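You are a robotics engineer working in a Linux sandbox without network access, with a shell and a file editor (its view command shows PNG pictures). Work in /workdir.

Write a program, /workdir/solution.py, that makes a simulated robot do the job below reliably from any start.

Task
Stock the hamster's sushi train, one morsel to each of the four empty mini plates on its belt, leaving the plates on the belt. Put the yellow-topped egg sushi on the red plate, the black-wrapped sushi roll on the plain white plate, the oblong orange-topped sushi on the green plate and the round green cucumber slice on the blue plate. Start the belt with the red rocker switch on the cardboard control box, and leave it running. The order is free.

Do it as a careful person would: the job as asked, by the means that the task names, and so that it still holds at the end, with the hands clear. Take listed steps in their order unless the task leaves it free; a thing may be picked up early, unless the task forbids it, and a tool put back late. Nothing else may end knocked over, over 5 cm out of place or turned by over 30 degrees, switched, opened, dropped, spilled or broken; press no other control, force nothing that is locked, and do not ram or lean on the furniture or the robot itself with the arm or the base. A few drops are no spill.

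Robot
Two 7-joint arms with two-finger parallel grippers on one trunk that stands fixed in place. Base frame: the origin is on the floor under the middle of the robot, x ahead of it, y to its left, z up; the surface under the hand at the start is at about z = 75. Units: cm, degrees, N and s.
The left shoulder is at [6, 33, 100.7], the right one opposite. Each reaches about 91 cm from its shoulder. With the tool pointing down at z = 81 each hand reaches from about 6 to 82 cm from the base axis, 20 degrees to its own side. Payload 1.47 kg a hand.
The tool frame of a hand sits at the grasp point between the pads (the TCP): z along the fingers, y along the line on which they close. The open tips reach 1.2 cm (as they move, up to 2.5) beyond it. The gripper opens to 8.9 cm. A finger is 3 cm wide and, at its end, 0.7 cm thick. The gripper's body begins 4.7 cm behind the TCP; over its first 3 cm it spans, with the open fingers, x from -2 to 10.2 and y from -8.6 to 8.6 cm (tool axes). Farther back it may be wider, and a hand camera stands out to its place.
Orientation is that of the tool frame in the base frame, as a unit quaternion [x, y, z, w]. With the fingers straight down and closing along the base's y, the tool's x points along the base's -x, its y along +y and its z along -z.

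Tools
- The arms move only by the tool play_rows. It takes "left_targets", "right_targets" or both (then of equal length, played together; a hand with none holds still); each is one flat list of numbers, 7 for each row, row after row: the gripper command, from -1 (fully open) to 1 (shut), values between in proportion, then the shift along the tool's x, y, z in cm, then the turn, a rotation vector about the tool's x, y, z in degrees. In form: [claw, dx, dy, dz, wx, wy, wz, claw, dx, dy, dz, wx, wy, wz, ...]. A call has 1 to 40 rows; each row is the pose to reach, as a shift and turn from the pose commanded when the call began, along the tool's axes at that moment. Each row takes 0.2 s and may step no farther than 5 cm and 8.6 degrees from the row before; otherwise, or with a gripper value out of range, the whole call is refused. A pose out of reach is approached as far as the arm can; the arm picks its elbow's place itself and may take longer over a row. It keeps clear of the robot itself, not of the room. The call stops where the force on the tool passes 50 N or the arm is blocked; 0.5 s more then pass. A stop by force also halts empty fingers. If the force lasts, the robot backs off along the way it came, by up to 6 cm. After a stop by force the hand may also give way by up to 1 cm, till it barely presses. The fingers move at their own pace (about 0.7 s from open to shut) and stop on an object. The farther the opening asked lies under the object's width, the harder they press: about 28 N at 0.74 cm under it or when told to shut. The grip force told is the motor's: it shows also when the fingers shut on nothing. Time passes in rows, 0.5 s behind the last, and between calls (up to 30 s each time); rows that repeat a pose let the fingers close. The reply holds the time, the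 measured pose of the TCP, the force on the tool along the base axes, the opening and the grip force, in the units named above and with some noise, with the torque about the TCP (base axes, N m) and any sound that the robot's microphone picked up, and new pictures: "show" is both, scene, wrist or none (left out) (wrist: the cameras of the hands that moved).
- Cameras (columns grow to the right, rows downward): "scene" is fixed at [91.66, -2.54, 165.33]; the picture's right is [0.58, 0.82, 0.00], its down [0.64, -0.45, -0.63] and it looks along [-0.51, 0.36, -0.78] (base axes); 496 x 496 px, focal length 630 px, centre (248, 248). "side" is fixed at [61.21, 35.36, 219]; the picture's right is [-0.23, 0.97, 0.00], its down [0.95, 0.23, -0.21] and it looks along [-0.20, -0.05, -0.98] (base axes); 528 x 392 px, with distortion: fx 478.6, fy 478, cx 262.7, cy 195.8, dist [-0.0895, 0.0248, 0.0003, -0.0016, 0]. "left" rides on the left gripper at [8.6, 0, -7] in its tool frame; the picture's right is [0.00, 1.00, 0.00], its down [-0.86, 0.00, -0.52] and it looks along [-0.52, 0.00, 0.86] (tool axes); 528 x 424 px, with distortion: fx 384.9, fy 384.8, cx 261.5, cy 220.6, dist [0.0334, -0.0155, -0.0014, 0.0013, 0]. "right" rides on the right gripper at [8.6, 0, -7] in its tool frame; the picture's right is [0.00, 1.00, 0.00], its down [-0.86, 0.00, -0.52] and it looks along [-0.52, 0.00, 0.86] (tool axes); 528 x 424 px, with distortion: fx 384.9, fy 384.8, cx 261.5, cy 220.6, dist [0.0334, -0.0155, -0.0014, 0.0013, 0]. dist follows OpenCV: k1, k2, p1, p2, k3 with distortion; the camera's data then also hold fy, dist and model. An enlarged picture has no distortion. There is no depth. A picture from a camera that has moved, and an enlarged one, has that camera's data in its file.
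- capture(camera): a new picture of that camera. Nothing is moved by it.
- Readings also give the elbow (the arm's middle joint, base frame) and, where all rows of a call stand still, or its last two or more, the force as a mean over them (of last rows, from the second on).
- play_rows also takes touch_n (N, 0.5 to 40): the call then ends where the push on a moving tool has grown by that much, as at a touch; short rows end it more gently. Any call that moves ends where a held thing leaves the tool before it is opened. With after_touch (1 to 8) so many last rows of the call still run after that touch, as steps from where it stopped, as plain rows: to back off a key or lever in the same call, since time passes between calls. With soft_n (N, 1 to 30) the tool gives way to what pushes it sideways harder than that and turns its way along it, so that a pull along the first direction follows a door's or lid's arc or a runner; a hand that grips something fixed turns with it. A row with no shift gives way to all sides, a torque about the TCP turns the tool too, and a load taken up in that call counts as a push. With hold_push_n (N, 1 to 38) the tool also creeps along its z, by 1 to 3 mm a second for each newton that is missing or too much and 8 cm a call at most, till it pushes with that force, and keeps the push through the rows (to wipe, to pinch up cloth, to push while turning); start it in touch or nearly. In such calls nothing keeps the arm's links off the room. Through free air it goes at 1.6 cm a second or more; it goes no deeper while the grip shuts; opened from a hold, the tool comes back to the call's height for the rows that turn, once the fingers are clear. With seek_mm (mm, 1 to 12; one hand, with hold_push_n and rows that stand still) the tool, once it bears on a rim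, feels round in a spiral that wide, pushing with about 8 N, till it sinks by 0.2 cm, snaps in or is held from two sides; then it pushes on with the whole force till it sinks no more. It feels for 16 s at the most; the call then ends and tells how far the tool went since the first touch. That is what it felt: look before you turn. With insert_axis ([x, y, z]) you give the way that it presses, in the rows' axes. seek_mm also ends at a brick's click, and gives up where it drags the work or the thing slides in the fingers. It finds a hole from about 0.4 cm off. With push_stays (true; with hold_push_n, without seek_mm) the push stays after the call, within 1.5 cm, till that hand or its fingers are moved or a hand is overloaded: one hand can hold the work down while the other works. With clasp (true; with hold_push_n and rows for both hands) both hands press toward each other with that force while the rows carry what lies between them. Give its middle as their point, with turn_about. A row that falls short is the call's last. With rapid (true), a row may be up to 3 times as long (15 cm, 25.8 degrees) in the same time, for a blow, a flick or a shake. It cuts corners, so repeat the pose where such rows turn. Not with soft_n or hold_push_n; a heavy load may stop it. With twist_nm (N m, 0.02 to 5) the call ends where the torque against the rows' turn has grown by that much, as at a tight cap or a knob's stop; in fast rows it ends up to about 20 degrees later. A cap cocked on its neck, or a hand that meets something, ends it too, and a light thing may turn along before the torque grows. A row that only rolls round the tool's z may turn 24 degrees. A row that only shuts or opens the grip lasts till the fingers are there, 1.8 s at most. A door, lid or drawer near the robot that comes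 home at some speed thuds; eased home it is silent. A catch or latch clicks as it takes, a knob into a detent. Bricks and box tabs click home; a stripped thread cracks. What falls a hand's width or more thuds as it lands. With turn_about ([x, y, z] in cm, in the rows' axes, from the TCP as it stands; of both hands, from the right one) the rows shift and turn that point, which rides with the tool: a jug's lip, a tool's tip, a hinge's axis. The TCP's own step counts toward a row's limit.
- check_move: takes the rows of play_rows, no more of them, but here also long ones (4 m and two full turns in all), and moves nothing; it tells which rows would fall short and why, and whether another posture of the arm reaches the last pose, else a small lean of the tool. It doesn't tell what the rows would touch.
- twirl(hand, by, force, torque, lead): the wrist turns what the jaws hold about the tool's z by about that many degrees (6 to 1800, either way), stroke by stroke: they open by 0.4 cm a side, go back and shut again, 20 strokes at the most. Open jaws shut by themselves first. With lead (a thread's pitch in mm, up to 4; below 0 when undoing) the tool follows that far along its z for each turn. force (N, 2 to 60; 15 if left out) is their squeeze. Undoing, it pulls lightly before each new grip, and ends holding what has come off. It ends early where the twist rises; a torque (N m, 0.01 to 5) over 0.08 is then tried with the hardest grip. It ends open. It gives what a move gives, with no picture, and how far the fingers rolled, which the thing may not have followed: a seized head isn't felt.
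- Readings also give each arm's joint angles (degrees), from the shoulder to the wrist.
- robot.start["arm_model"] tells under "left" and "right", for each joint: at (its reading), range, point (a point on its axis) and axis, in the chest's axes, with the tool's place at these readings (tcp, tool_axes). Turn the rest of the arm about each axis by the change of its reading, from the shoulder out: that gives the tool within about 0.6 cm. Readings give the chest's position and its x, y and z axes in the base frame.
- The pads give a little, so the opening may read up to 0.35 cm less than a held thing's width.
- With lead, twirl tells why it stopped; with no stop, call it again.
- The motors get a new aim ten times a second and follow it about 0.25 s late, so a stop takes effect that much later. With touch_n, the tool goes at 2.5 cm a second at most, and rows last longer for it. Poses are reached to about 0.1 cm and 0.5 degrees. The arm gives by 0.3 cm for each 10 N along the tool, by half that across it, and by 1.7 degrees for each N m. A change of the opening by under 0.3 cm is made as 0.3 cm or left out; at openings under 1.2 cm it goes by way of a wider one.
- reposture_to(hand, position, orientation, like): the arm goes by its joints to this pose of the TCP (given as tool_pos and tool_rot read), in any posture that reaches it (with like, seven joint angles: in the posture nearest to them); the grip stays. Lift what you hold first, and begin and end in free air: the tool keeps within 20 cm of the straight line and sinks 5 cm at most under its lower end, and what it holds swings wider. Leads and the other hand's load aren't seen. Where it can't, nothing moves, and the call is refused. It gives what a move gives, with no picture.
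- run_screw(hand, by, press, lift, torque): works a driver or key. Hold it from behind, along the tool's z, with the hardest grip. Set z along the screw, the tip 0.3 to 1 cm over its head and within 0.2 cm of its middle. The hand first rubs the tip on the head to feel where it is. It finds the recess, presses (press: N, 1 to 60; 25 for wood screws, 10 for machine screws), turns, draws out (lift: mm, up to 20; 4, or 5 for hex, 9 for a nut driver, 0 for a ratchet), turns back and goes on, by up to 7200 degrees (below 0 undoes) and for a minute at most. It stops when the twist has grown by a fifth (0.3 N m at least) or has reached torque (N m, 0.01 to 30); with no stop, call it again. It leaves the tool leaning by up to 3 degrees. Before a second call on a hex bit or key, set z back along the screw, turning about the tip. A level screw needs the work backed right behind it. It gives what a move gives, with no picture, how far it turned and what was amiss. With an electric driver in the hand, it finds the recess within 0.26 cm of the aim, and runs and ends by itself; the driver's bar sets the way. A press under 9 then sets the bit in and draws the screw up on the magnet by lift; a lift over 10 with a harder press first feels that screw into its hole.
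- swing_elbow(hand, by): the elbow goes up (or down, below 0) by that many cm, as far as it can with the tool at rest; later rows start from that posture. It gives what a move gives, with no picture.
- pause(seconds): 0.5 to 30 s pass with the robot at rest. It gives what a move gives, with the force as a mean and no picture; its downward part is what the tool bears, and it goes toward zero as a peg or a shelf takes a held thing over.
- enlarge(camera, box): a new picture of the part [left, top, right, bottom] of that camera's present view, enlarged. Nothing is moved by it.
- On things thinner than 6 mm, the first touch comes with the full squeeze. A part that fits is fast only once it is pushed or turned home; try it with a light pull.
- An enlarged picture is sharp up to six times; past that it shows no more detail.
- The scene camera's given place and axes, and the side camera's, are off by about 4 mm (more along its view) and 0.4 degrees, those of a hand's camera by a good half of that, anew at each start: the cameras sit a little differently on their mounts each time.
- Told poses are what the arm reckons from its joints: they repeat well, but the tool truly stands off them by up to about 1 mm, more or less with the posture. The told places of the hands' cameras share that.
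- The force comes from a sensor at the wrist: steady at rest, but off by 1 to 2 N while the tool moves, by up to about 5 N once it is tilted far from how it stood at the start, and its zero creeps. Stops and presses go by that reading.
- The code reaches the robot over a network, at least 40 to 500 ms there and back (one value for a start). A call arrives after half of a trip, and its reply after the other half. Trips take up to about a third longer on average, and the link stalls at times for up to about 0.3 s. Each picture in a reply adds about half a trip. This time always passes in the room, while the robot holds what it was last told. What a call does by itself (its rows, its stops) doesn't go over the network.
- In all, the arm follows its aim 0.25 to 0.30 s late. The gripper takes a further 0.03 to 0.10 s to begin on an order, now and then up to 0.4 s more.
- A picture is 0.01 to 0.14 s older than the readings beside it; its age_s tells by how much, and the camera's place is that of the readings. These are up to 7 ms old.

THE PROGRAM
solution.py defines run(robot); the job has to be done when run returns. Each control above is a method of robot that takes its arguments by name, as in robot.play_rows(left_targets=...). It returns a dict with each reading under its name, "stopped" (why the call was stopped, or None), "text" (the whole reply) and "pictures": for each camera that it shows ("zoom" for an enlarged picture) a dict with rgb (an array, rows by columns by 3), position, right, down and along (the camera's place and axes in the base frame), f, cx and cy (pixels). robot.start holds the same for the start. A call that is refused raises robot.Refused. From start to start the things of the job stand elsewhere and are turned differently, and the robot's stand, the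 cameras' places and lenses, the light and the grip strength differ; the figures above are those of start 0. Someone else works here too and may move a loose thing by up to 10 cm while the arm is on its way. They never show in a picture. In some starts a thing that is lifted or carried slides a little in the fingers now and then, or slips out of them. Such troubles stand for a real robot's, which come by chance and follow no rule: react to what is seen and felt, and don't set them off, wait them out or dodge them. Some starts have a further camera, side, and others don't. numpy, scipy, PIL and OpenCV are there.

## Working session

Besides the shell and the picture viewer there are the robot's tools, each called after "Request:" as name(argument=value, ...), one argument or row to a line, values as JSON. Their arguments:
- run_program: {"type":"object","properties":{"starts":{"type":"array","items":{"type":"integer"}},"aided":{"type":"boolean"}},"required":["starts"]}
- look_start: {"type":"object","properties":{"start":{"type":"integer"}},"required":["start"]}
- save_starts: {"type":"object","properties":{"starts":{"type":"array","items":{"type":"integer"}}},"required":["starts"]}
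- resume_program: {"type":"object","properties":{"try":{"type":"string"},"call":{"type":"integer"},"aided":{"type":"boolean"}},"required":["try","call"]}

Start 0 reads:
clock: 0.0
left_tool_pos: [36.43, 52.75, 108.48]
left_tool_rot: [0.0, 1.0, 0.0, 0.0]
left_wrist_force: [0.0, 0.0, 0.0]
left_wrist_torque: [0.0, 0.0, 0.0]
left_opening: 8.9
left_grasp_force: 0.0
left_joint angles: [-37.0, -22.4, 3.1, 119.6, 1.2, 82.7, 145.8]
left_elbow: [1.1, 29.0, 129.8]
right_tool_pos: [46.13, 3.33, 103.79]
right_tool_rot: [0.0, 1.0, 0.001, 0.0]
right_wrist_force: [0.0, 0.0, 0.0]
right_wrist_torque: [0.0, 0.0, 0.0]
right_opening: 8.9
right_grasp_force: 0.0
right_joint angles: [36.1, 12.4, 6.9, 90.0, -1.5, 77.6, -136.9]
right_elbow: [14.81, -25.81, 128.2]
chest position: [0.01, -0.01, 100.7]
chest axes: [[1.0, -0.0002, 0.0], [0.0002, 1.0, 0.0], [0.0, 0.0, 1.0]]
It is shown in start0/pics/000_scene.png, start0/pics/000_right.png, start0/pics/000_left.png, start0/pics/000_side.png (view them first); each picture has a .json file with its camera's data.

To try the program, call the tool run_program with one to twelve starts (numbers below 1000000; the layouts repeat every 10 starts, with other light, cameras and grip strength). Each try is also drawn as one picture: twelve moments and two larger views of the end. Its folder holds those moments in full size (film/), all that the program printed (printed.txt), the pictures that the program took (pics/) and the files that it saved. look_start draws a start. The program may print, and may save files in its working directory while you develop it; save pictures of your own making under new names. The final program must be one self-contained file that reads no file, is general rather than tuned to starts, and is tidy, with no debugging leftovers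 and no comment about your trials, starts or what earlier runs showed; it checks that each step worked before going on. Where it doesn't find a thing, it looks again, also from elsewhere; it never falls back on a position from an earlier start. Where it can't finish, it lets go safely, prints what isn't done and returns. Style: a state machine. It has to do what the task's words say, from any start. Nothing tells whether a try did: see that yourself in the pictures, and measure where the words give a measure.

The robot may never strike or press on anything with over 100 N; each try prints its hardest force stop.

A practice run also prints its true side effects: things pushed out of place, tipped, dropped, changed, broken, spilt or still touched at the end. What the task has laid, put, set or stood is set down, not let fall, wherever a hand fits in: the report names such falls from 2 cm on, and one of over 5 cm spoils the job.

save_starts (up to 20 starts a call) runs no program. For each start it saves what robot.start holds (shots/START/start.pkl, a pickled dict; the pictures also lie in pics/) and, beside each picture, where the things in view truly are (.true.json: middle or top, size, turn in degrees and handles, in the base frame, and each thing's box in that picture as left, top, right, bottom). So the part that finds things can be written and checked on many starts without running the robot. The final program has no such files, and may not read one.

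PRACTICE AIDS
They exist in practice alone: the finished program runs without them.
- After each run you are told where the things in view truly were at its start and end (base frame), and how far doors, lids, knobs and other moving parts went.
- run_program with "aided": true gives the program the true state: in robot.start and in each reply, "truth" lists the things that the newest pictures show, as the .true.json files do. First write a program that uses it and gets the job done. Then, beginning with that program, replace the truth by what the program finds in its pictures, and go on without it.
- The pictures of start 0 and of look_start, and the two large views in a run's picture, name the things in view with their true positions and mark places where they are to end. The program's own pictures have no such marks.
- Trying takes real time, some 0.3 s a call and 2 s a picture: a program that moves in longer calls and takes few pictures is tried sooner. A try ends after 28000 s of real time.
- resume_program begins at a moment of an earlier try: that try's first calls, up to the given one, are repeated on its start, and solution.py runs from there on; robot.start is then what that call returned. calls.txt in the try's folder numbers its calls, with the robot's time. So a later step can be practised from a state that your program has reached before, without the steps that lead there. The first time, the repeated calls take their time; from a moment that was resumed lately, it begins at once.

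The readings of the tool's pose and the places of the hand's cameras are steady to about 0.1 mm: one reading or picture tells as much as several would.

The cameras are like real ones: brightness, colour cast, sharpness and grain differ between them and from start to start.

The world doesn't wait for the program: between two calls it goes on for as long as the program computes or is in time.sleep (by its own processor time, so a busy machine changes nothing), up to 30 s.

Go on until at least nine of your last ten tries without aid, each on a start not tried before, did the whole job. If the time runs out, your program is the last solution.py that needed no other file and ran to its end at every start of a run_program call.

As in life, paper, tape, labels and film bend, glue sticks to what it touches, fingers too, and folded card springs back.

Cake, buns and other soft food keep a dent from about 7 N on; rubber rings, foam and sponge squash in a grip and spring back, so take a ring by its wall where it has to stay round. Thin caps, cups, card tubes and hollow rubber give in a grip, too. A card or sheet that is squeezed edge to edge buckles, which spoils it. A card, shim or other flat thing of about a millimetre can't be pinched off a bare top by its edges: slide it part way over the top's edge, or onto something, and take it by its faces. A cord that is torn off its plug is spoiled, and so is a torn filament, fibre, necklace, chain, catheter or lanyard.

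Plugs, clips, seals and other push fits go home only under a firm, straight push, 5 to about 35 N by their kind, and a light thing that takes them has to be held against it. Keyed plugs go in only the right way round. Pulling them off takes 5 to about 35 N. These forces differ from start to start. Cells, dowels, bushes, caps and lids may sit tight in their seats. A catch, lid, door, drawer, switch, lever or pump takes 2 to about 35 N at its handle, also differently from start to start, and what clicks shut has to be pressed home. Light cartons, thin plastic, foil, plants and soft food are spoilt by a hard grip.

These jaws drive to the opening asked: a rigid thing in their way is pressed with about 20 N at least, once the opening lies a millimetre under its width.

```bash
cd /workdir; ls -laR . | head -50; nproc; free -g; python3 -V; for f in start0/pics/*.json; do echo $f; cat $f; echo; done
```

```text
.:
total 16
drwxr-xr-x  4 agent agent 4096 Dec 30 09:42 .
drwxr-xr-x 22 root  root  4096 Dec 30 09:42 ..
drwxr-xr-x  2 agent agent 4096 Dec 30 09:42 pics
drwxr-xr-x  3 agent agent 4096 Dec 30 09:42 start0

./pics:
total 8
drwxr-xr-x 2 agent agent 4096 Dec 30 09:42 .
drwxr-xr-x 4 agent agent 4096 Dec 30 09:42 ..

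./start0:
total 12
drwxr-xr-x 3 agent agent 4096 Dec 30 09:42 .
drwxr-xr-x 4 agent agent 4096 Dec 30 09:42 ..
drwxr-xr-x 2 agent agent 4096 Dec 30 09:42 pics

./start0/pics:
total 1300
drwxr-xr-x 2 agent agent   4096 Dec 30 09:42 .
drwxr-xr-x 3 agent agent   4096 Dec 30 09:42 ..
-rw-r--r-- 1 agent agent    271 Jan  1  1970 000_left.json
-rw-r--r-- 1 agent agent 347778 Jan  1  1970 000_left.png
-rw-r--r-- 1 agent agent    270 Jan  1  1970 000_right.json
-rw-r--r-- 1 agent agent 250573 Jan  1  1970 000_right.png
-rw-r--r-- 1 agent agent    194 Jan  1  1970 000_scene.json
-rw-r--r-- 1 agent agent 393303 Jan  1  1970 000_scene.png
-rw-r--r-- 1 agent agent    270 Jan  1  1970 000_side.json
-rw-r--r-- 1 agent agent 306888 Jan  1  1970 000_side.png
2
               total        used        free      shared  buff/cache   available
Mem:               3           0           3           0           0           3
Swap:              0           0           0
Python 3.13.15
start0/pics/000_left.json
{"position": [27.91, 52.72, 115.36], "right": [-0.0012, 1.0, -0.0005], "down": [0.8548, 0.0012, 0.519], "along": [0.519, 0.0003, -0.8548], "f": 384.9, "cx": 261.5, "cy": 220.6, "fy": 384.8, "dist": [0.0334, -0.0155, -0.0014, 0.0013, 0], "model": "radial", "age_s": 0.028}
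start0/pics/000_right.json
{"position": [37.54, 3.3, 110.85], "right": [-0.0014, 1.0, 0.0013], "down": [0.8546, 0.0005, 0.5192], "along": [0.5192, 0.0018, -0.8546], "f": 384.9, "cx": 261.5, "cy": 220.6, "fy": 384.8, "dist": [0.0334, -0.0155, -0.0014, 0.0013, 0], "model": "radial", "age_s": 0.025}
start0/pics/000_scene.json
{"position": [91.66, -2.54, 165.33], "right": [0.5767, 0.8169, 0.0], "down": [0.6365, -0.4494, -0.6268], "along": [-0.512, 0.3615, -0.7792], "f": 629.6, "cx": 248.0, "cy": 248.0, "age_s": 0.075}
start0/pics/000_side.json
{"position": [61.21, 35.36, 219.0], "right": [-0.2331, 0.9725, 0.0], "down": [0.951, 0.228, -0.2087], "along": [-0.203, -0.0486, -0.978], "f": 478.6, "cx": 262.7, "cy": 195.8, "fy": 478.0, "dist": [-0.0895, 0.0248, 0.0003, -0.0016, 0], "model": "radial", "age_s": 0.076}
```

View /workdir/start0/pics/000_scene.png

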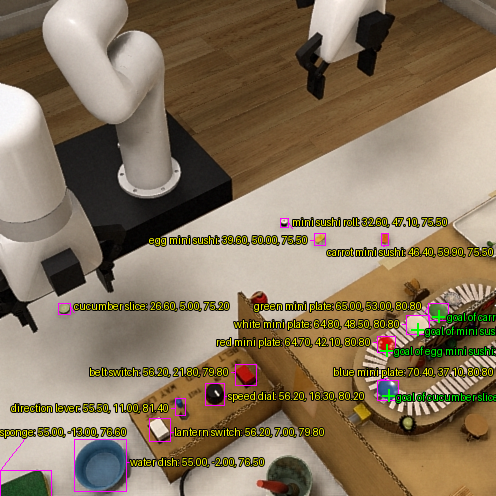

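View /workdir/start0/pics/000_right.png

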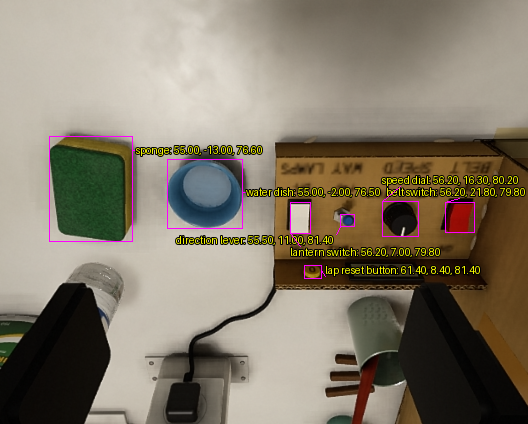

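View /workdir/start0/pics/000_left.png

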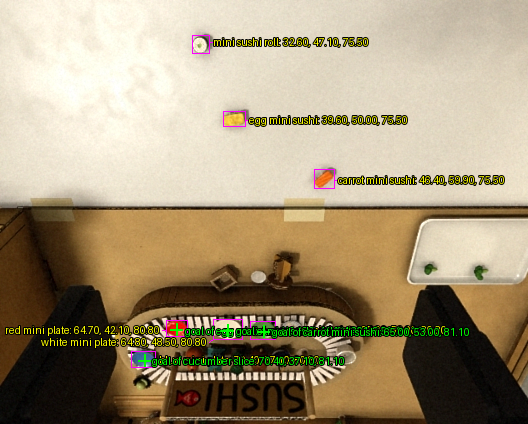

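View /workdir/start0/pics/000_side.png

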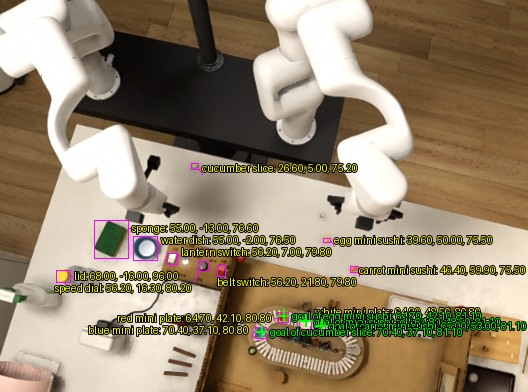

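Request:
save_starts(
  starts=[0,1,2,3,4,5,6,7,8,9,10,11,12,13,14,15,16,17,18,19],
)

```text
shots/0: start.pkl, pics/000_scene.true.json, pics/000_right.true.json, pics/000_left.true.json, pics/000_side.true.json
shots/1: start.pkl, pics/000_scene.true.json, pics/000_right.true.json, pics/000_left.true.json, pics/000_side.true.json
shots/2: start.pkl, pics/000_scene.true.json, pics/000_right.true.json, pics/000_left.true.json, pics/000_side.true.json
shots/3: start.pkl, pics/000_scene.true.json, pics/000_right.true.json, pics/000_left.true.json, pics/000_side.true.json
shots/4: start.pkl, pics/000_scene.true.json, pics/000_right.true.json, pics/000_left.true.json, pics/000_side.true.json
shots/5: start.pkl, pics/000_scene.true.json, pics/000_right.true.json, pics/000_left.true.json, pics/000_side.true.json
shots/6: start.pkl, pics/000_scene.true.json, pics/000_right.true.json, pics/000_left.true.json, pics/000_side.true.json
shots/7: start.pkl, pics/000_scene.true.json, pics/000_right.true.json, pics/000_left.true.json, pics/000_side.true.json
shots/8: start.pkl, pics/000_scene.true.json, pics/000_right.true.json, pics/000_left.true.json, pics/000_side.true.json
shots/9: start.pkl, pics/000_scene.true.json, pics/000_right.true.json, pics/000_left.true.json, pics/000_side.true.json
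shots/10: start.pkl, pics/000_scene.true.json, pics/000_right.true.json, pics/000_left.true.json, pics/000_side.true.json
shots/11: start.pkl, pics/000_scene.true.json, pics/000_right.true.json, pics/000_left.true.json, pics/000_side.true.json
shots/12: start.pkl, pics/000_scene.true.json, pics/000_right.true.json, pics/000_left.true.json, pics/000_side.true.json
shots/13: start.pkl, pics/000_scene.true.json, pics/000_right.true.json, pics/000_left.true.json, pics/000_side.true.json
shots/14: start.pkl, pics/000_scene.true.json, pics/000_right.true.json, pics/000_left.true.json, pics/000_side.true.json
shots/15: start.pkl, pics/000_scene.true.json, pics/000_right.true.json, pics/000_left.true.json, pics/000_side.true.json
shots/16: start.pkl, pics/000_scene.true.json, pics/000_right.true.json, pics/000_left.true.json, pics/000_side.true.json
shots/17: start.pkl, pics/000_scene.true.json, pics/000_right.true.json, pics/000_left.true.json, pics/000_side.true.json
shots/18: start.pkl, pics/000_scene.true.json, pics/000_right.true.json, pics/000_left.true.json, pics/000_side.true.json
shots/19: start.pkl, pics/000_scene.true.json, pics/000_right.true.json, pics/000_left.true.json, pics/000_side.true.json
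```

```bash
cd /workdir; ls -la shots/0 shots/0/pics; for c in scene right left side; do echo $c; cat shots/0/pics/000_$c.true.json; echo; done; python3 -c "
import pickle
s=pickle.load(open('shots/0/start.pkl','rb'))
for k,v in s.items():
    if k=='pictures':
        for c,p in v.items(): print(c,{a:(b if a!='rgb' else b.shape) for a,b in p.items()})
    else: print(k,repr(v))
"; pip list 2>/dev/null
```

```text
shots/0:
total 2660
drwxr-xr-x  3 agent agent    4096 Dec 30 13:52 .
drwxr-xr-x 22 agent agent    4096 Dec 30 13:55 ..
drwxr-xr-x  2 agent agent    4096 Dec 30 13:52 pics
-rw-r--r--  1 agent agent 2707572 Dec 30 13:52 start.pkl

shots/0/pics:
total 1320
drwxr-xr-x 2 agent agent   4096 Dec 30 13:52 .
drwxr-xr-x 3 agent agent   4096 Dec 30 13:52 ..
-rw-r--r-- 1 agent agent    271 Jan  1  1970 000_left.json
-rw-r--r-- 1 agent agent 362934 Jan  1  1970 000_left.png
-rw-r--r-- 1 agent agent   2664 Jan  1  1970 000_left.true.json
-rw-r--r-- 1 agent agent    270 Jan  1  1970 000_right.json
-rw-r--r-- 1 agent agent 254948 Jan  1  1970 000_right.png
-rw-r--r-- 1 agent agent   2665 Jan  1  1970 000_right.true.json
-rw-r--r-- 1 agent agent    194 Jan  1  1970 000_scene.json
-rw-r--r-- 1 agent agent 387349 Jan  1  1970 000_scene.png
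-rw-r--r-- 1 agent agent   2863 Jan  1  1970 000_scene.true.json
-rw-r--r-- 1 agent agent    270 Jan  1  1970 000_side.json
-rw-r--r-- 1 agent agent 296627 Jan  1  1970 000_side.png
-rw-r--r-- 1 agent agent   2837 Jan  1  1970 000_side.true.json
scene
{"time_s": 0.0, "things": [{"name": "egg mini sushi", "centre": [39.6, 50.0, 75.5], "size": [2.1, 1.1, 1.1], "yaw": -78.0, "tilt": 0, "foot_top_z": [75.0, 76.1], "box": [314, 233, 325, 245]}, {"name": "red mini plate", "centre": [64.7, 42.1, 80.8], "size": [2.7, 2.6, 0.4], "yaw": -82.0, "tilt": 0, "foot_top_z": [80.6, 81.0], "box": [377, 336, 395, 352]}, {"name": "mini sushi roll", "centre": [32.6, 47.1, 75.5], "size": [1.4, 1.4, 1.1], "yaw": 54.0, "tilt": 0, "foot_top_z": [75.0, 76.1], "box": [280, 218, 288, 227]}, {"name": "white mini plate", "centre": [64.8, 48.5, 80.8], "size": [3.5, 3.3, 0.4], "yaw": -90.0, "tilt": 0, "foot_top_z": [80.6, 81.0], "box": [406, 315, 429, 334]}, {"name": "carrot mini sushi", "centre": [46.4, 59.9, 75.5], "size": [2.1, 1.1, 1.1], "yaw": -41.0, "tilt": 0, "foot_top_z": [75.0, 76.1], "box": [381, 233, 388, 245]}, {"name": "green mini plate", "centre": [65.0, 53.0, 80.8], "size": [3.1, 2.9, 0.4], "yaw": -90.0, "tilt": 0, "foot_top_z": [80.6, 81.0], "box": [428, 303, 448, 320]}, {"name": "cucumber slice", "centre": [26.6, 5.0, 75.2], "size": [1.9, 1.9, 0.5], "yaw": 130.0, "tilt": 0, "foot_top_z": [75.0, 75.5], "box": [58, 303, 70, 314]}, {"name": "blue mini plate", "centre": [70.4, 37.1, 80.8], "size": [3.1, 2.9, 0.4], "yaw": -167.0, "tilt": 0, "foot_top_z": [80.6, 81.0], "box": [377, 380, 398, 400]}, {"name": "belt switch", "centre": [56.2, 21.8, 79.8], "moves": "turns", "axis": [0.0, 1.0, 0.0], "pivot": [56.2, 21.8, 79.6], "now": -11.0, "shut_open": [-11.0, 11.0], "box": [235, 364, 256, 385]},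 {"name": "direction lever", "centre": [55.5, 11.0, 81.4], "handles": [[55.3, 11.0, 81.8]], "moves": "turns", "axis": [0.0, 1.0, 0.0], "pivot": [56.2, 11.0, 79.7], "now": -24.0, "shut_open": [-24.0, 24.0], "box": [175, 398, 185, 415]}, {"name": "lantern switch", "centre": [56.2, 7.0, 79.8], "moves": "turns", "axis": [0.0, 1.0, 0.0], "pivot": [56.2, 7.0, 79.6], "now": -11.0, "shut_open": [-11.0, 11.0], "box": [149, 418, 170, 441]}, {"name": "lap reset button", "centre": [61.4, 8.4, 81.4], "handles": [[61.1, 8.4, 81.4]], "moves": "slides", "axis": [1.0, 0.0, 0.0], "now": -0.0, "shut_open": [0.0, 0.2]}, {"name": "speed dial", "centre": [56.2, 16.3, 80.2], "handles": [[56.2, 16.3, 80.5]], "moves": "turns", "axis": [0.0, 0.0, -1.0], "pivot": [56.2, 16.3, 79.2], "now": 0.0, "shut_open": [-120.0, 120.0], "box": [205, 383, 224, 405]}, {"name": "water dish", "centre": [55.0, -2.0, 76.5], "size": [7.2, 7.0, 2.9], "yaw": -90.0, "tilt": 0, "foot_top_z": [75.0, 77.9], "box": [74, 439, 126, 491]}, {"name": "lid", "centre": [68.0, -16.0, 96.0], "size": [3.2, 3.2, 1.3], "yaw": -90.0, "tilt": 0, "foot_top_z": [95.3, 96.6]}, {"name": "sponge", "centre": [55.0, -13.0, 76.6], "corners": [[59.9, -10.8, 75.3], [51.1, -9.3, 75.3], [50.1, -15.2, 76.7], [58.9, -16.7, 77.9]], "top_z": 78.2, "box": [0, 470, 51, 496]}]}
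right
{"time_s": 0.0, "things": [{"name": "egg mini sushi", "centre": [39.6, 50.0, 75.5], "size": [2.1, 1.1, 1.1], "yaw": -78.0, "tilt": 0, "foot_top_z": [75.0, 76.1]}, {"name": "red mini plate", "centre": [64.7, 42.1, 80.8], "size": [2.7, 2.6, 0.4], "yaw": -82.0, "tilt": 0, "foot_top_z": [80.6, 81.0]}, {"name": "mini sushi roll", "centre": [32.6, 47.1, 75.5], "size": [1.4, 1.4, 1.1], "yaw": 54.0, "tilt": 0, "foot_top_z": [75.0, 76.1]}, {"name": "white mini plate", "centre": [64.8, 48.5, 80.8], "size": [3.5, 3.3, 0.4], "yaw": -90.0, "tilt": 0, "foot_top_z": [80.6, 81.0]}, {"name": "carrot mini sushi", "centre": [46.4, 59.9, 75.5], "size": [2.1, 1.1, 1.1], "yaw": -41.0, "tilt": 0, "foot_top_z": [75.0, 76.1]}, {"name": "green mini plate", "centre": [65.0, 53.0, 80.8], "size": [3.1, 2.9, 0.4], "yaw": -90.0, "tilt": 0, "foot_top_z": [80.6, 81.0]}, {"name": "cucumber slice", "centre": [26.6, 5.0, 75.2], "size": [1.9, 1.9, 0.5], "yaw": 130.0, "tilt": 0, "foot_top_z": [75.0, 75.5]}, {"name": "blue mini plate", "centre": [70.4, 37.1, 80.8], "size": [3.1, 2.9, 0.4], "yaw": -167.0, "tilt": 0, "foot_top_z": [80.6, 81.0]}, {"name": "belt switch", "centre": [56.2, 21.8, 79.8], "moves": "turns", "axis": [0.0, 1.0, 0.0], "pivot": [56.2, 21.8, 79.6], "now": -11.0, "shut_open": [-11.0, 11.0], "box": [445, 202, 474, 232]}, {"name": "direction lever", "centre": [55.5, 11.0, 81.4], "handles": [[55.3, 11.0, 81.8]], "moves": "turns", "axis": [0.0, 1.0, 0.0], "pivot": [56.2, 11.0, 79.7], "now": -24.0, "shut_open": [-24.0, 24.0], "box": [340, 214, 354, 226]}, {"name": "lantern switch", "centre": [56.2, 7.0, 79.8], "moves": "turns", "axis": [0.0, 1.0, 0.0], "pivot": [56.2, 7.0, 79.6], "now": -11.0, "shut_open": [-11.0, 11.0], "box": [290, 202, 310, 233]}, {"name": "lap reset button", "centre": [61.4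, 8.4, 81.4], "handles": [[61.1, 8.4, 81.4]], "moves": "slides", "axis": [1.0, 0.0, 0.0], "now": -0.0, "shut_open": [0.0, 0.2], "box": [304, 265, 321, 278]}, {"name": "speed dial", "centre": [56.2, 16.3, 80.2], "handles": [[56.2, 16.3, 80.5]], "moves": "turns", "axis": [0.0, 0.0, -1.0], "pivot": [56.2, 16.3, 79.2], "now": 0.0, "shut_open": [-120.0, 120.0], "box": [382, 201, 418, 236]}, {"name": "water dish", "centre": [55.0, -2.0, 76.5], "size": [7.2, 7.0, 2.9], "yaw": -90.0, "tilt": 0, "foot_top_z": [75.0, 77.9], "box": [167, 159, 242, 228]}, {"name": "lid", "centre": [68.0, -16.0, 96.0], "size": [3.2, 3.2, 1.3], "yaw": -90.0, "tilt": 0, "foot_top_z": [95.3, 96.6]}, {"name": "sponge", "centre": [55.0, -13.0, 76.6], "corners": [[59.9, -10.8, 75.3], [51.1, -9.3, 75.3], [50.1, -15.2, 76.7], [58.9, -16.7, 77.9]], "top_z": 78.2, "box": [49, 136, 132, 241]}]}
left
{"time_s": 0.0, "things": [{"name": "egg mini sushi", "centre": [39.6, 50.0, 75.5], "size": [2.1, 1.1, 1.1], "yaw": -78.0, "tilt": 0, "foot_top_z": [75.0, 76.1], "box": [223, 111, 245, 126]}, {"name": "red mini plate", "centre": [64.7, 42.1, 80.8], "size": [2.7, 2.6, 0.4], "yaw": -82.0, "tilt": 0, "foot_top_z": [80.6, 81.0], "box": [166, 320, 187, 336]}, {"name": "mini sushi roll", "centre": [32.6, 47.1, 75.5], "size": [1.4, 1.4, 1.1], "yaw": 54.0, "tilt": 0, "foot_top_z": [75.0, 76.1], "box": [192, 35, 209, 53]}, {"name": "white mini plate", "centre": [64.8, 48.5, 80.8], "size": [3.5, 3.3, 0.4], "yaw": -90.0, "tilt": 0, "foot_top_z": [80.6, 81.0], "box": [213, 319, 242, 339]}, {"name": "carrot mini sushi", "centre": [46.4, 59.9, 75.5], "size": [2.1, 1.1, 1.1], "yaw": -41.0, "tilt": 0, "foot_top_z": [75.0, 76.1], "box": [314, 169, 334, 188]}, {"name": "green mini plate", "centre": [65.0, 53.0, 80.8], "size": [3.1, 2.9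, 0.4], "yaw": -90.0, "tilt": 0, "foot_top_z": [80.6, 81.0], "box": [250, 321, 275, 339]}, {"name": "cucumber slice", "centre": [26.6, 5.0, 75.2], "size": [1.9, 1.9, 0.5], "yaw": 130.0, "tilt": 0, "foot_top_z": [75.0, 75.5]}, {"name": "blue mini plate", "centre": [70.4, 37.1, 80.8], "size": [3.1, 2.9, 0.4], "yaw": -167.0, "tilt": 0, "foot_top_z": [80.6, 81.0], "box": [131, 351, 155, 367]}, {"name": "belt switch", "centre": [56.2, 21.8, 79.8], "moves": "turns", "axis": [0.0, 1.0, 0.0], "pivot": [56.2, 21.8, 79.6], "now": -11.0, "shut_open": [-11.0, 11.0]}, {"name": "direction lever", "centre": [55.5, 11.0, 81.4], "handles": [[55.3, 11.0, 81.8]], "moves": "turns", "axis": [0.0, 1.0, 0.0], "pivot": [56.2, 11.0, 79.7], "now": -24.0, "shut_open": [-24.0, 24.0]}, {"name": "lantern switch", "centre": [56.2, 7.0, 79.8], "moves": "turns", "axis": [0.0, 1.0, 0.0], "pivot": [56.2, 7.0, 79.6], "now": -11.0, "shut_open": [-11.0, 11.0]}, {"name": "lap reset button", "centre": [61.4, 8.4, 81.4], "handles": [[61.1, 8.4, 81.4]], "moves": "slides", "axis": [1.0, 0.0, 0.0], "now": -0.0, "shut_open": [0.0, 0.2]}, {"name": "speed dial", "centre": [56.2, 16.3, 80.2], "handles": [[56.2, 16.3, 80.5]], "moves": "turns", "axis": [0.0, 0.0, -1.0], "pivot": [56.2, 16.3, 79.2], "now": 0.0, "shut_open": [-120.0, 120.0]}, {"name": "water dish", "centre": [55.0, -2.0, 76.5], "size": [7.2, 7.0, 2.9], "yaw": -90.0, "tilt": 0, "foot_top_z": [75.0, 77.9]}, {"name": "lid", "centre": [68.0, -16.0, 96.0], "size": [3.2, 3.2, 1.3], "yaw": -90.0, "tilt": 0, "foot_top_z": [95.3, 96.6]}, {"name": "sponge", "centre": [55.0, -13.0, 76.6], "corners": [[59.9, -10.8, 75.3], [51.1, -9.3, 75.3], [50.1, -15.2, 76.7], [58.9, -16.7, 77.9]], "top_z": 78.2}]}
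side
{"time_s": 0.0, "things": [{"name": "egg mini sushi", "centre": [39.6, 50.0, 75.5], "size": [2.1, 1.1, 1.1], "yaw": -78.0, "tilt": 0, "foot_top_z": [75.0, 76.1], "box": [323, 238, 330, 242]}, {"name": "red mini plate", "centre": [64.7, 42.1, 80.8], "size": [2.7, 2.6, 0.4], "yaw": -82.0, "tilt": 0, "foot_top_z": [80.6, 81.0], "box": [278, 312, 288, 322]}, {"name": "mini sushi roll", "centre": [32.6, 47.1, 75.5], "size": [1.4, 1.4, 1.1], "yaw": 54.0, "tilt": 0, "foot_top_z": [75.0, 76.1]}, {"name": "white mini plate", "centre": [64.8, 48.5, 80.8], "size": [3.5, 3.3, 0.4], "yaw": -90.0, "tilt": 0, "foot_top_z": [80.6, 81.0], "box": [299, 316, 311, 329]}, {"name": "carrot mini sushi", "centre": [46.4, 59.9, 75.5], "size": [2.1, 1.1, 1.1], "yaw": -41.0, "tilt": 0, "foot_top_z": [75.0, 76.1], "box": [350, 266, 358, 272]}, {"name": "green mini plate", "centre": [65.0, 53.0, 80.8], "size": [3.1, 2.9, 0.4], "yaw": -90.0, "tilt": 0, "foot_top_z": [80.6, 81.0], "box": [314, 321, 325, 333]}, {"name": "cucumber slice", "centre": [26.6, 5.0, 75.2], "size": [1.9, 1.9, 0.5], "yaw": 130.0, "tilt": 0, "foot_top_z": [75.0, 75.5], "box": [191, 163, 198, 169]}, {"name": "blue mini plate", "centre": [70.4, 37.1, 80.8], "size": [3.1, 2.9, 0.4], "yaw": -167.0, "tilt": 0, "foot_top_z": [80.6, 81.0], "box": [255, 327, 266, 338]}, {"name": "belt switch", "centre": [56.2, 21.8, 79.8], "moves": "turns", "axis": [0.0, 1.0, 0.0], "pivot": [56.2, 21.8, 79.6], "now": -11.0, "shut_open": [-11.0, 11.0], "box": [217, 265, 225, 276]}, {"name": "direction lever", "centre": [55.5, 11.0, 81.4], "handles": [[55.3, 11.0, 81.8]], "moves": "turns", "axis": [0.0, 1.0, 0.0], "pivot": [56.2, 11.0, 79.7], "now": -24.0, "shut_open": [-24.0, 24.0]}, {"name": "lantern switch", "centre": [56.2, 7.0, 79.8], "moves": "turns",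 "axis": [0.0, 1.0, 0.0], "pivot": [56.2, 7.0, 79.6], "now": -11.0, "shut_open": [-11.0, 11.0], "box": [167, 253, 177, 264]}, {"name": "lap reset button", "centre": [61.4, 8.4, 81.4], "handles": [[61.1, 8.4, 81.4]], "moves": "slides", "axis": [1.0, 0.0, 0.0], "now": -0.0, "shut_open": [0.0, 0.2]}, {"name": "speed dial", "centre": [56.2, 16.3, 80.2], "handles": [[56.2, 16.3, 80.5]], "moves": "turns", "axis": [0.0, 0.0, -1.0], "pivot": [56.2, 16.3, 79.2], "now": 0.0, "shut_open": [-120.0, 120.0], "box": [198, 261, 208, 271]}, {"name": "water dish", "centre": [55.0, -2.0, 76.5], "size": [7.2, 7.0, 2.9], "yaw": -90.0, "tilt": 0, "foot_top_z": [75.0, 77.9], "box": [133, 236, 157, 260]}, {"name": "lid", "centre": [68.0, -16.0, 96.0], "size": [3.2, 3.2, 1.3], "yaw": -90.0, "tilt": 0, "foot_top_z": [95.3, 96.6], "box": [56, 270, 70, 282]}, {"name": "sponge", "centre": [55.0, -13.0, 76.6], "corners": [[59.9, -10.8, 75.3], [51.1, -9.3, 75.3], [50.1, -15.2, 76.7], [58.9, -16.7, 77.9]], "top_z": 78.2, "box": [94, 220, 128, 258]}]}
stopped None
text 'clock: 0.0\nleft_tool_pos: [36.43, 52.75, 108.48]\nleft_tool_rot: [0.0, 1.0, 0.0, 0.0]\nleft_wrist_force: [0.0, 0.0, 0.0]\nleft_wrist_torque: [0.0, 0.0, 0.0]\nleft_opening: 8.9\nleft_grasp_force: 0.0\nleft_joint angles: [-37.0, -22.4, 3.1, 119.6, 1.2, 82.7, 145.8]\nleft_elbow: [1.1, 29.0, 129.8]\nright_tool_pos: [46.13, 3.33, 103.79]\nright_tool_rot: [0.0, 1.0, 0.001, 0.0]\nright_wrist_force: [0.0, 0.0, 0.0]\nright_wrist_torque: [0.0, 0.0, 0.0]\nright_opening: 8.9\nright_grasp_force: 0.0\nright_joint angles: [36.1, 12.4, 6.9, 90.0, -1.5, 77.6, -136.9]\nright_elbow: [14.81, -25.81, 128.2]\nchest position: [0.01, -0.01, 100.7]\nchest axes: [[1.0, -0.0002, 0.0], [0.0002, 1.0, 0.0], [0.0, 0.0, 1.0]]'
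clock 0.0
left_tool_pos [36.43, 52.75, 108.48]
left_tool_rot [0.0, 1.0, 0.0, 0.0]
left_wrist_force [0.0, 0.0, 0.0]
left_wrist_torque [0.0, 0.0, 0.0]
left_opening 8.9
left_grasp_force 0.0
left_joint angles [-37.0, -22.4, 3.1, 119.6, 1.2, 82.7, 145.8]
left_elbow [1.1, 29.0, 129.8]
right_tool_pos [46.13, 3.33, 103.79]
right_tool_rot [0.0, 1.0, 0.001, 0.0]
right_wrist_force [0.0, 0.0, 0.0]
right_wrist_torque [0.0, 0.0, 0.0]
right_opening 8.9
right_grasp_force 0.0
right_joint angles [36.1, 12.4, 6.9, 90.0, -1.5, 77.6, -136.9]
right_elbow [14.81, -25.81, 128.2]
chest position [0.01, -0.01, 100.7]
chest axes [[1.0, -0.0002, 0.0], [0.0002, 1.0, 0.0], [0.0, 0.0, 1.0]]
scene {'position': array([ 91.66,  -2.54, 165.33]), 'right': array([0.5767, 0.8169, 0.    ]), 'down': array([ 0.6365, -0.4494, -0.6268]), 'along': array([-0.512 ,  0.3615, -0.7792]), 'f': 629.6, 'cx': 248.0, 'cy': 248.0, 'age_s': 0.075, 'rgb': (496, 496, 3)}
right {'position': array([ 37.54,   3.3 , 110.85]), 'right': array([-0.0014,  1.    ,  0.0013]), 'down': array([8.546e-01, 5.000e-04, 5.192e-01]), 'along': array([ 0.5192,  0.0018, -0.8546]), 'f': 384.9, 'cx': 261.5, 'cy': 220.6, 'fy': 384.8, 'dist': array([ 0.0334, -0.0155, -0.0014,  0.0013,  0.    ]), 'model': 'radial', 'age_s': 0.025, 'rgb': (424, 528, 3)}
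left {'position': array([ 27.91,  52.72, 115.36]), 'right': array([-1.2e-03,  1.0e+00, -5.0e-04]), 'down': array([0.8548, 0.0012, 0.519 ]), 'along': array([ 5.190e-01,  3.000e-04, -8.548e-01]), 'f': 384.9, 'cx': 261.5, 'cy': 220.6, 'fy': 384.8, 'dist': array([ 0.0334, -0.0155, -0.0014,  0.0013,  0.    ]), 'model': 'radial', 'age_s': 0.028, 'rgb': (424, 528, 3)}
side {'position': array([ 61.21,  35.36, 219.  ]), 'right': array([-0.2331,  0.9725,  0.    ]), 'down': array([ 0.951 ,  0.228 , -0.2087]), 'along': array([-0.203 , -0.0486, -0.978 ]), 'f': 478.6, 'cx': 262.7, 'cy': 195.8, 'fy': 478.0, 'dist': array([-0.0895,  0.0248,  0.0003, -0.0016,  0.    ]), 'model': 'radial', 'age_s': 0.076, 'rgb': (392, 528, 3)}
arm_model {'left': {'at': [-36.95, -22.43, 3.13, 119.64, 1.24, 82.74, 145.82], 'range': [[-175.0, 175.0], [-116.0, 118.0], [-175.0, 175.0], [-3.0, 181.0], [-175.0, 175.0], [-95.0, 178.0], [-175.0, 175.0]], 'point': [[6.0, 33.0, 0.0], [6.0, 33.0, 0.0], [-2.93, 26.28, 27.08], [1.11, 28.96, 29.08], [30.11, 48.48, 32.45], [30.11, 48.48, 32.45], [36.4, 52.75, 22.75]], 'axis': [[0.0, 0.0, -1.0], [-0.6011, 0.7992, 0.0], [0.3049, 0.2294, -0.9243], [-0.5599, 0.8283, 0.0208], [-0.8204, -0.5578, 0.1261], [-0.5623, 0.8269, -0.0007], [-0.0007, 0.0004, 1.0]], 'slides': [False, False, False, False, False, False, False], 'tcp': [36.41, 52.75, 7.78], 'tool_axes': [[-1.0, -0.0006, -0.0007], [-0.0006, 1.0, -0.0004], [0.0007, -0.0004, -1.0]]}, 'right': {'at': [36.14, 12.43, 6.88, 89.96, -1.48, 77.63, -136.86], 'range': [[-175.0, 175.0], [-116.0, 118.0], [-175.0, 175.0], [-3.0, 181.0], [-175.0, 175.0], [-95.0, 178.0], [-175.0, 175.0]], 'point': [[6.0, -33.0, 0.0], [6.0, -33.0, 0.0], [11.09, -29.28, 28.61], [14.83, -25.77, 27.49], [40.58, -1.89, 27.77], [40.58, -1.89, 27.77], [46.12, 3.32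, 18.08]], 'axis': [[0.0, 0.0, 1.0], [-0.5898, 0.8075, 0.0], [0.1738, 0.127, 0.9766], [-0.68, 0.7328, 0.0258], [0.7124, 0.6686, -0.213], [-0.6842, 0.7293, 0.0005], [0.0005, 0.0012, -1.0]], 'slides': [False, False, False, False, False, False, False], 'tcp': [46.13, 3.34, 3.1], 'tool_axes': [[-1.0, -0.0007, -0.0005], [-0.0007, 1.0, 0.0012], [0.0005, 0.0012, -1.0]]}}
```

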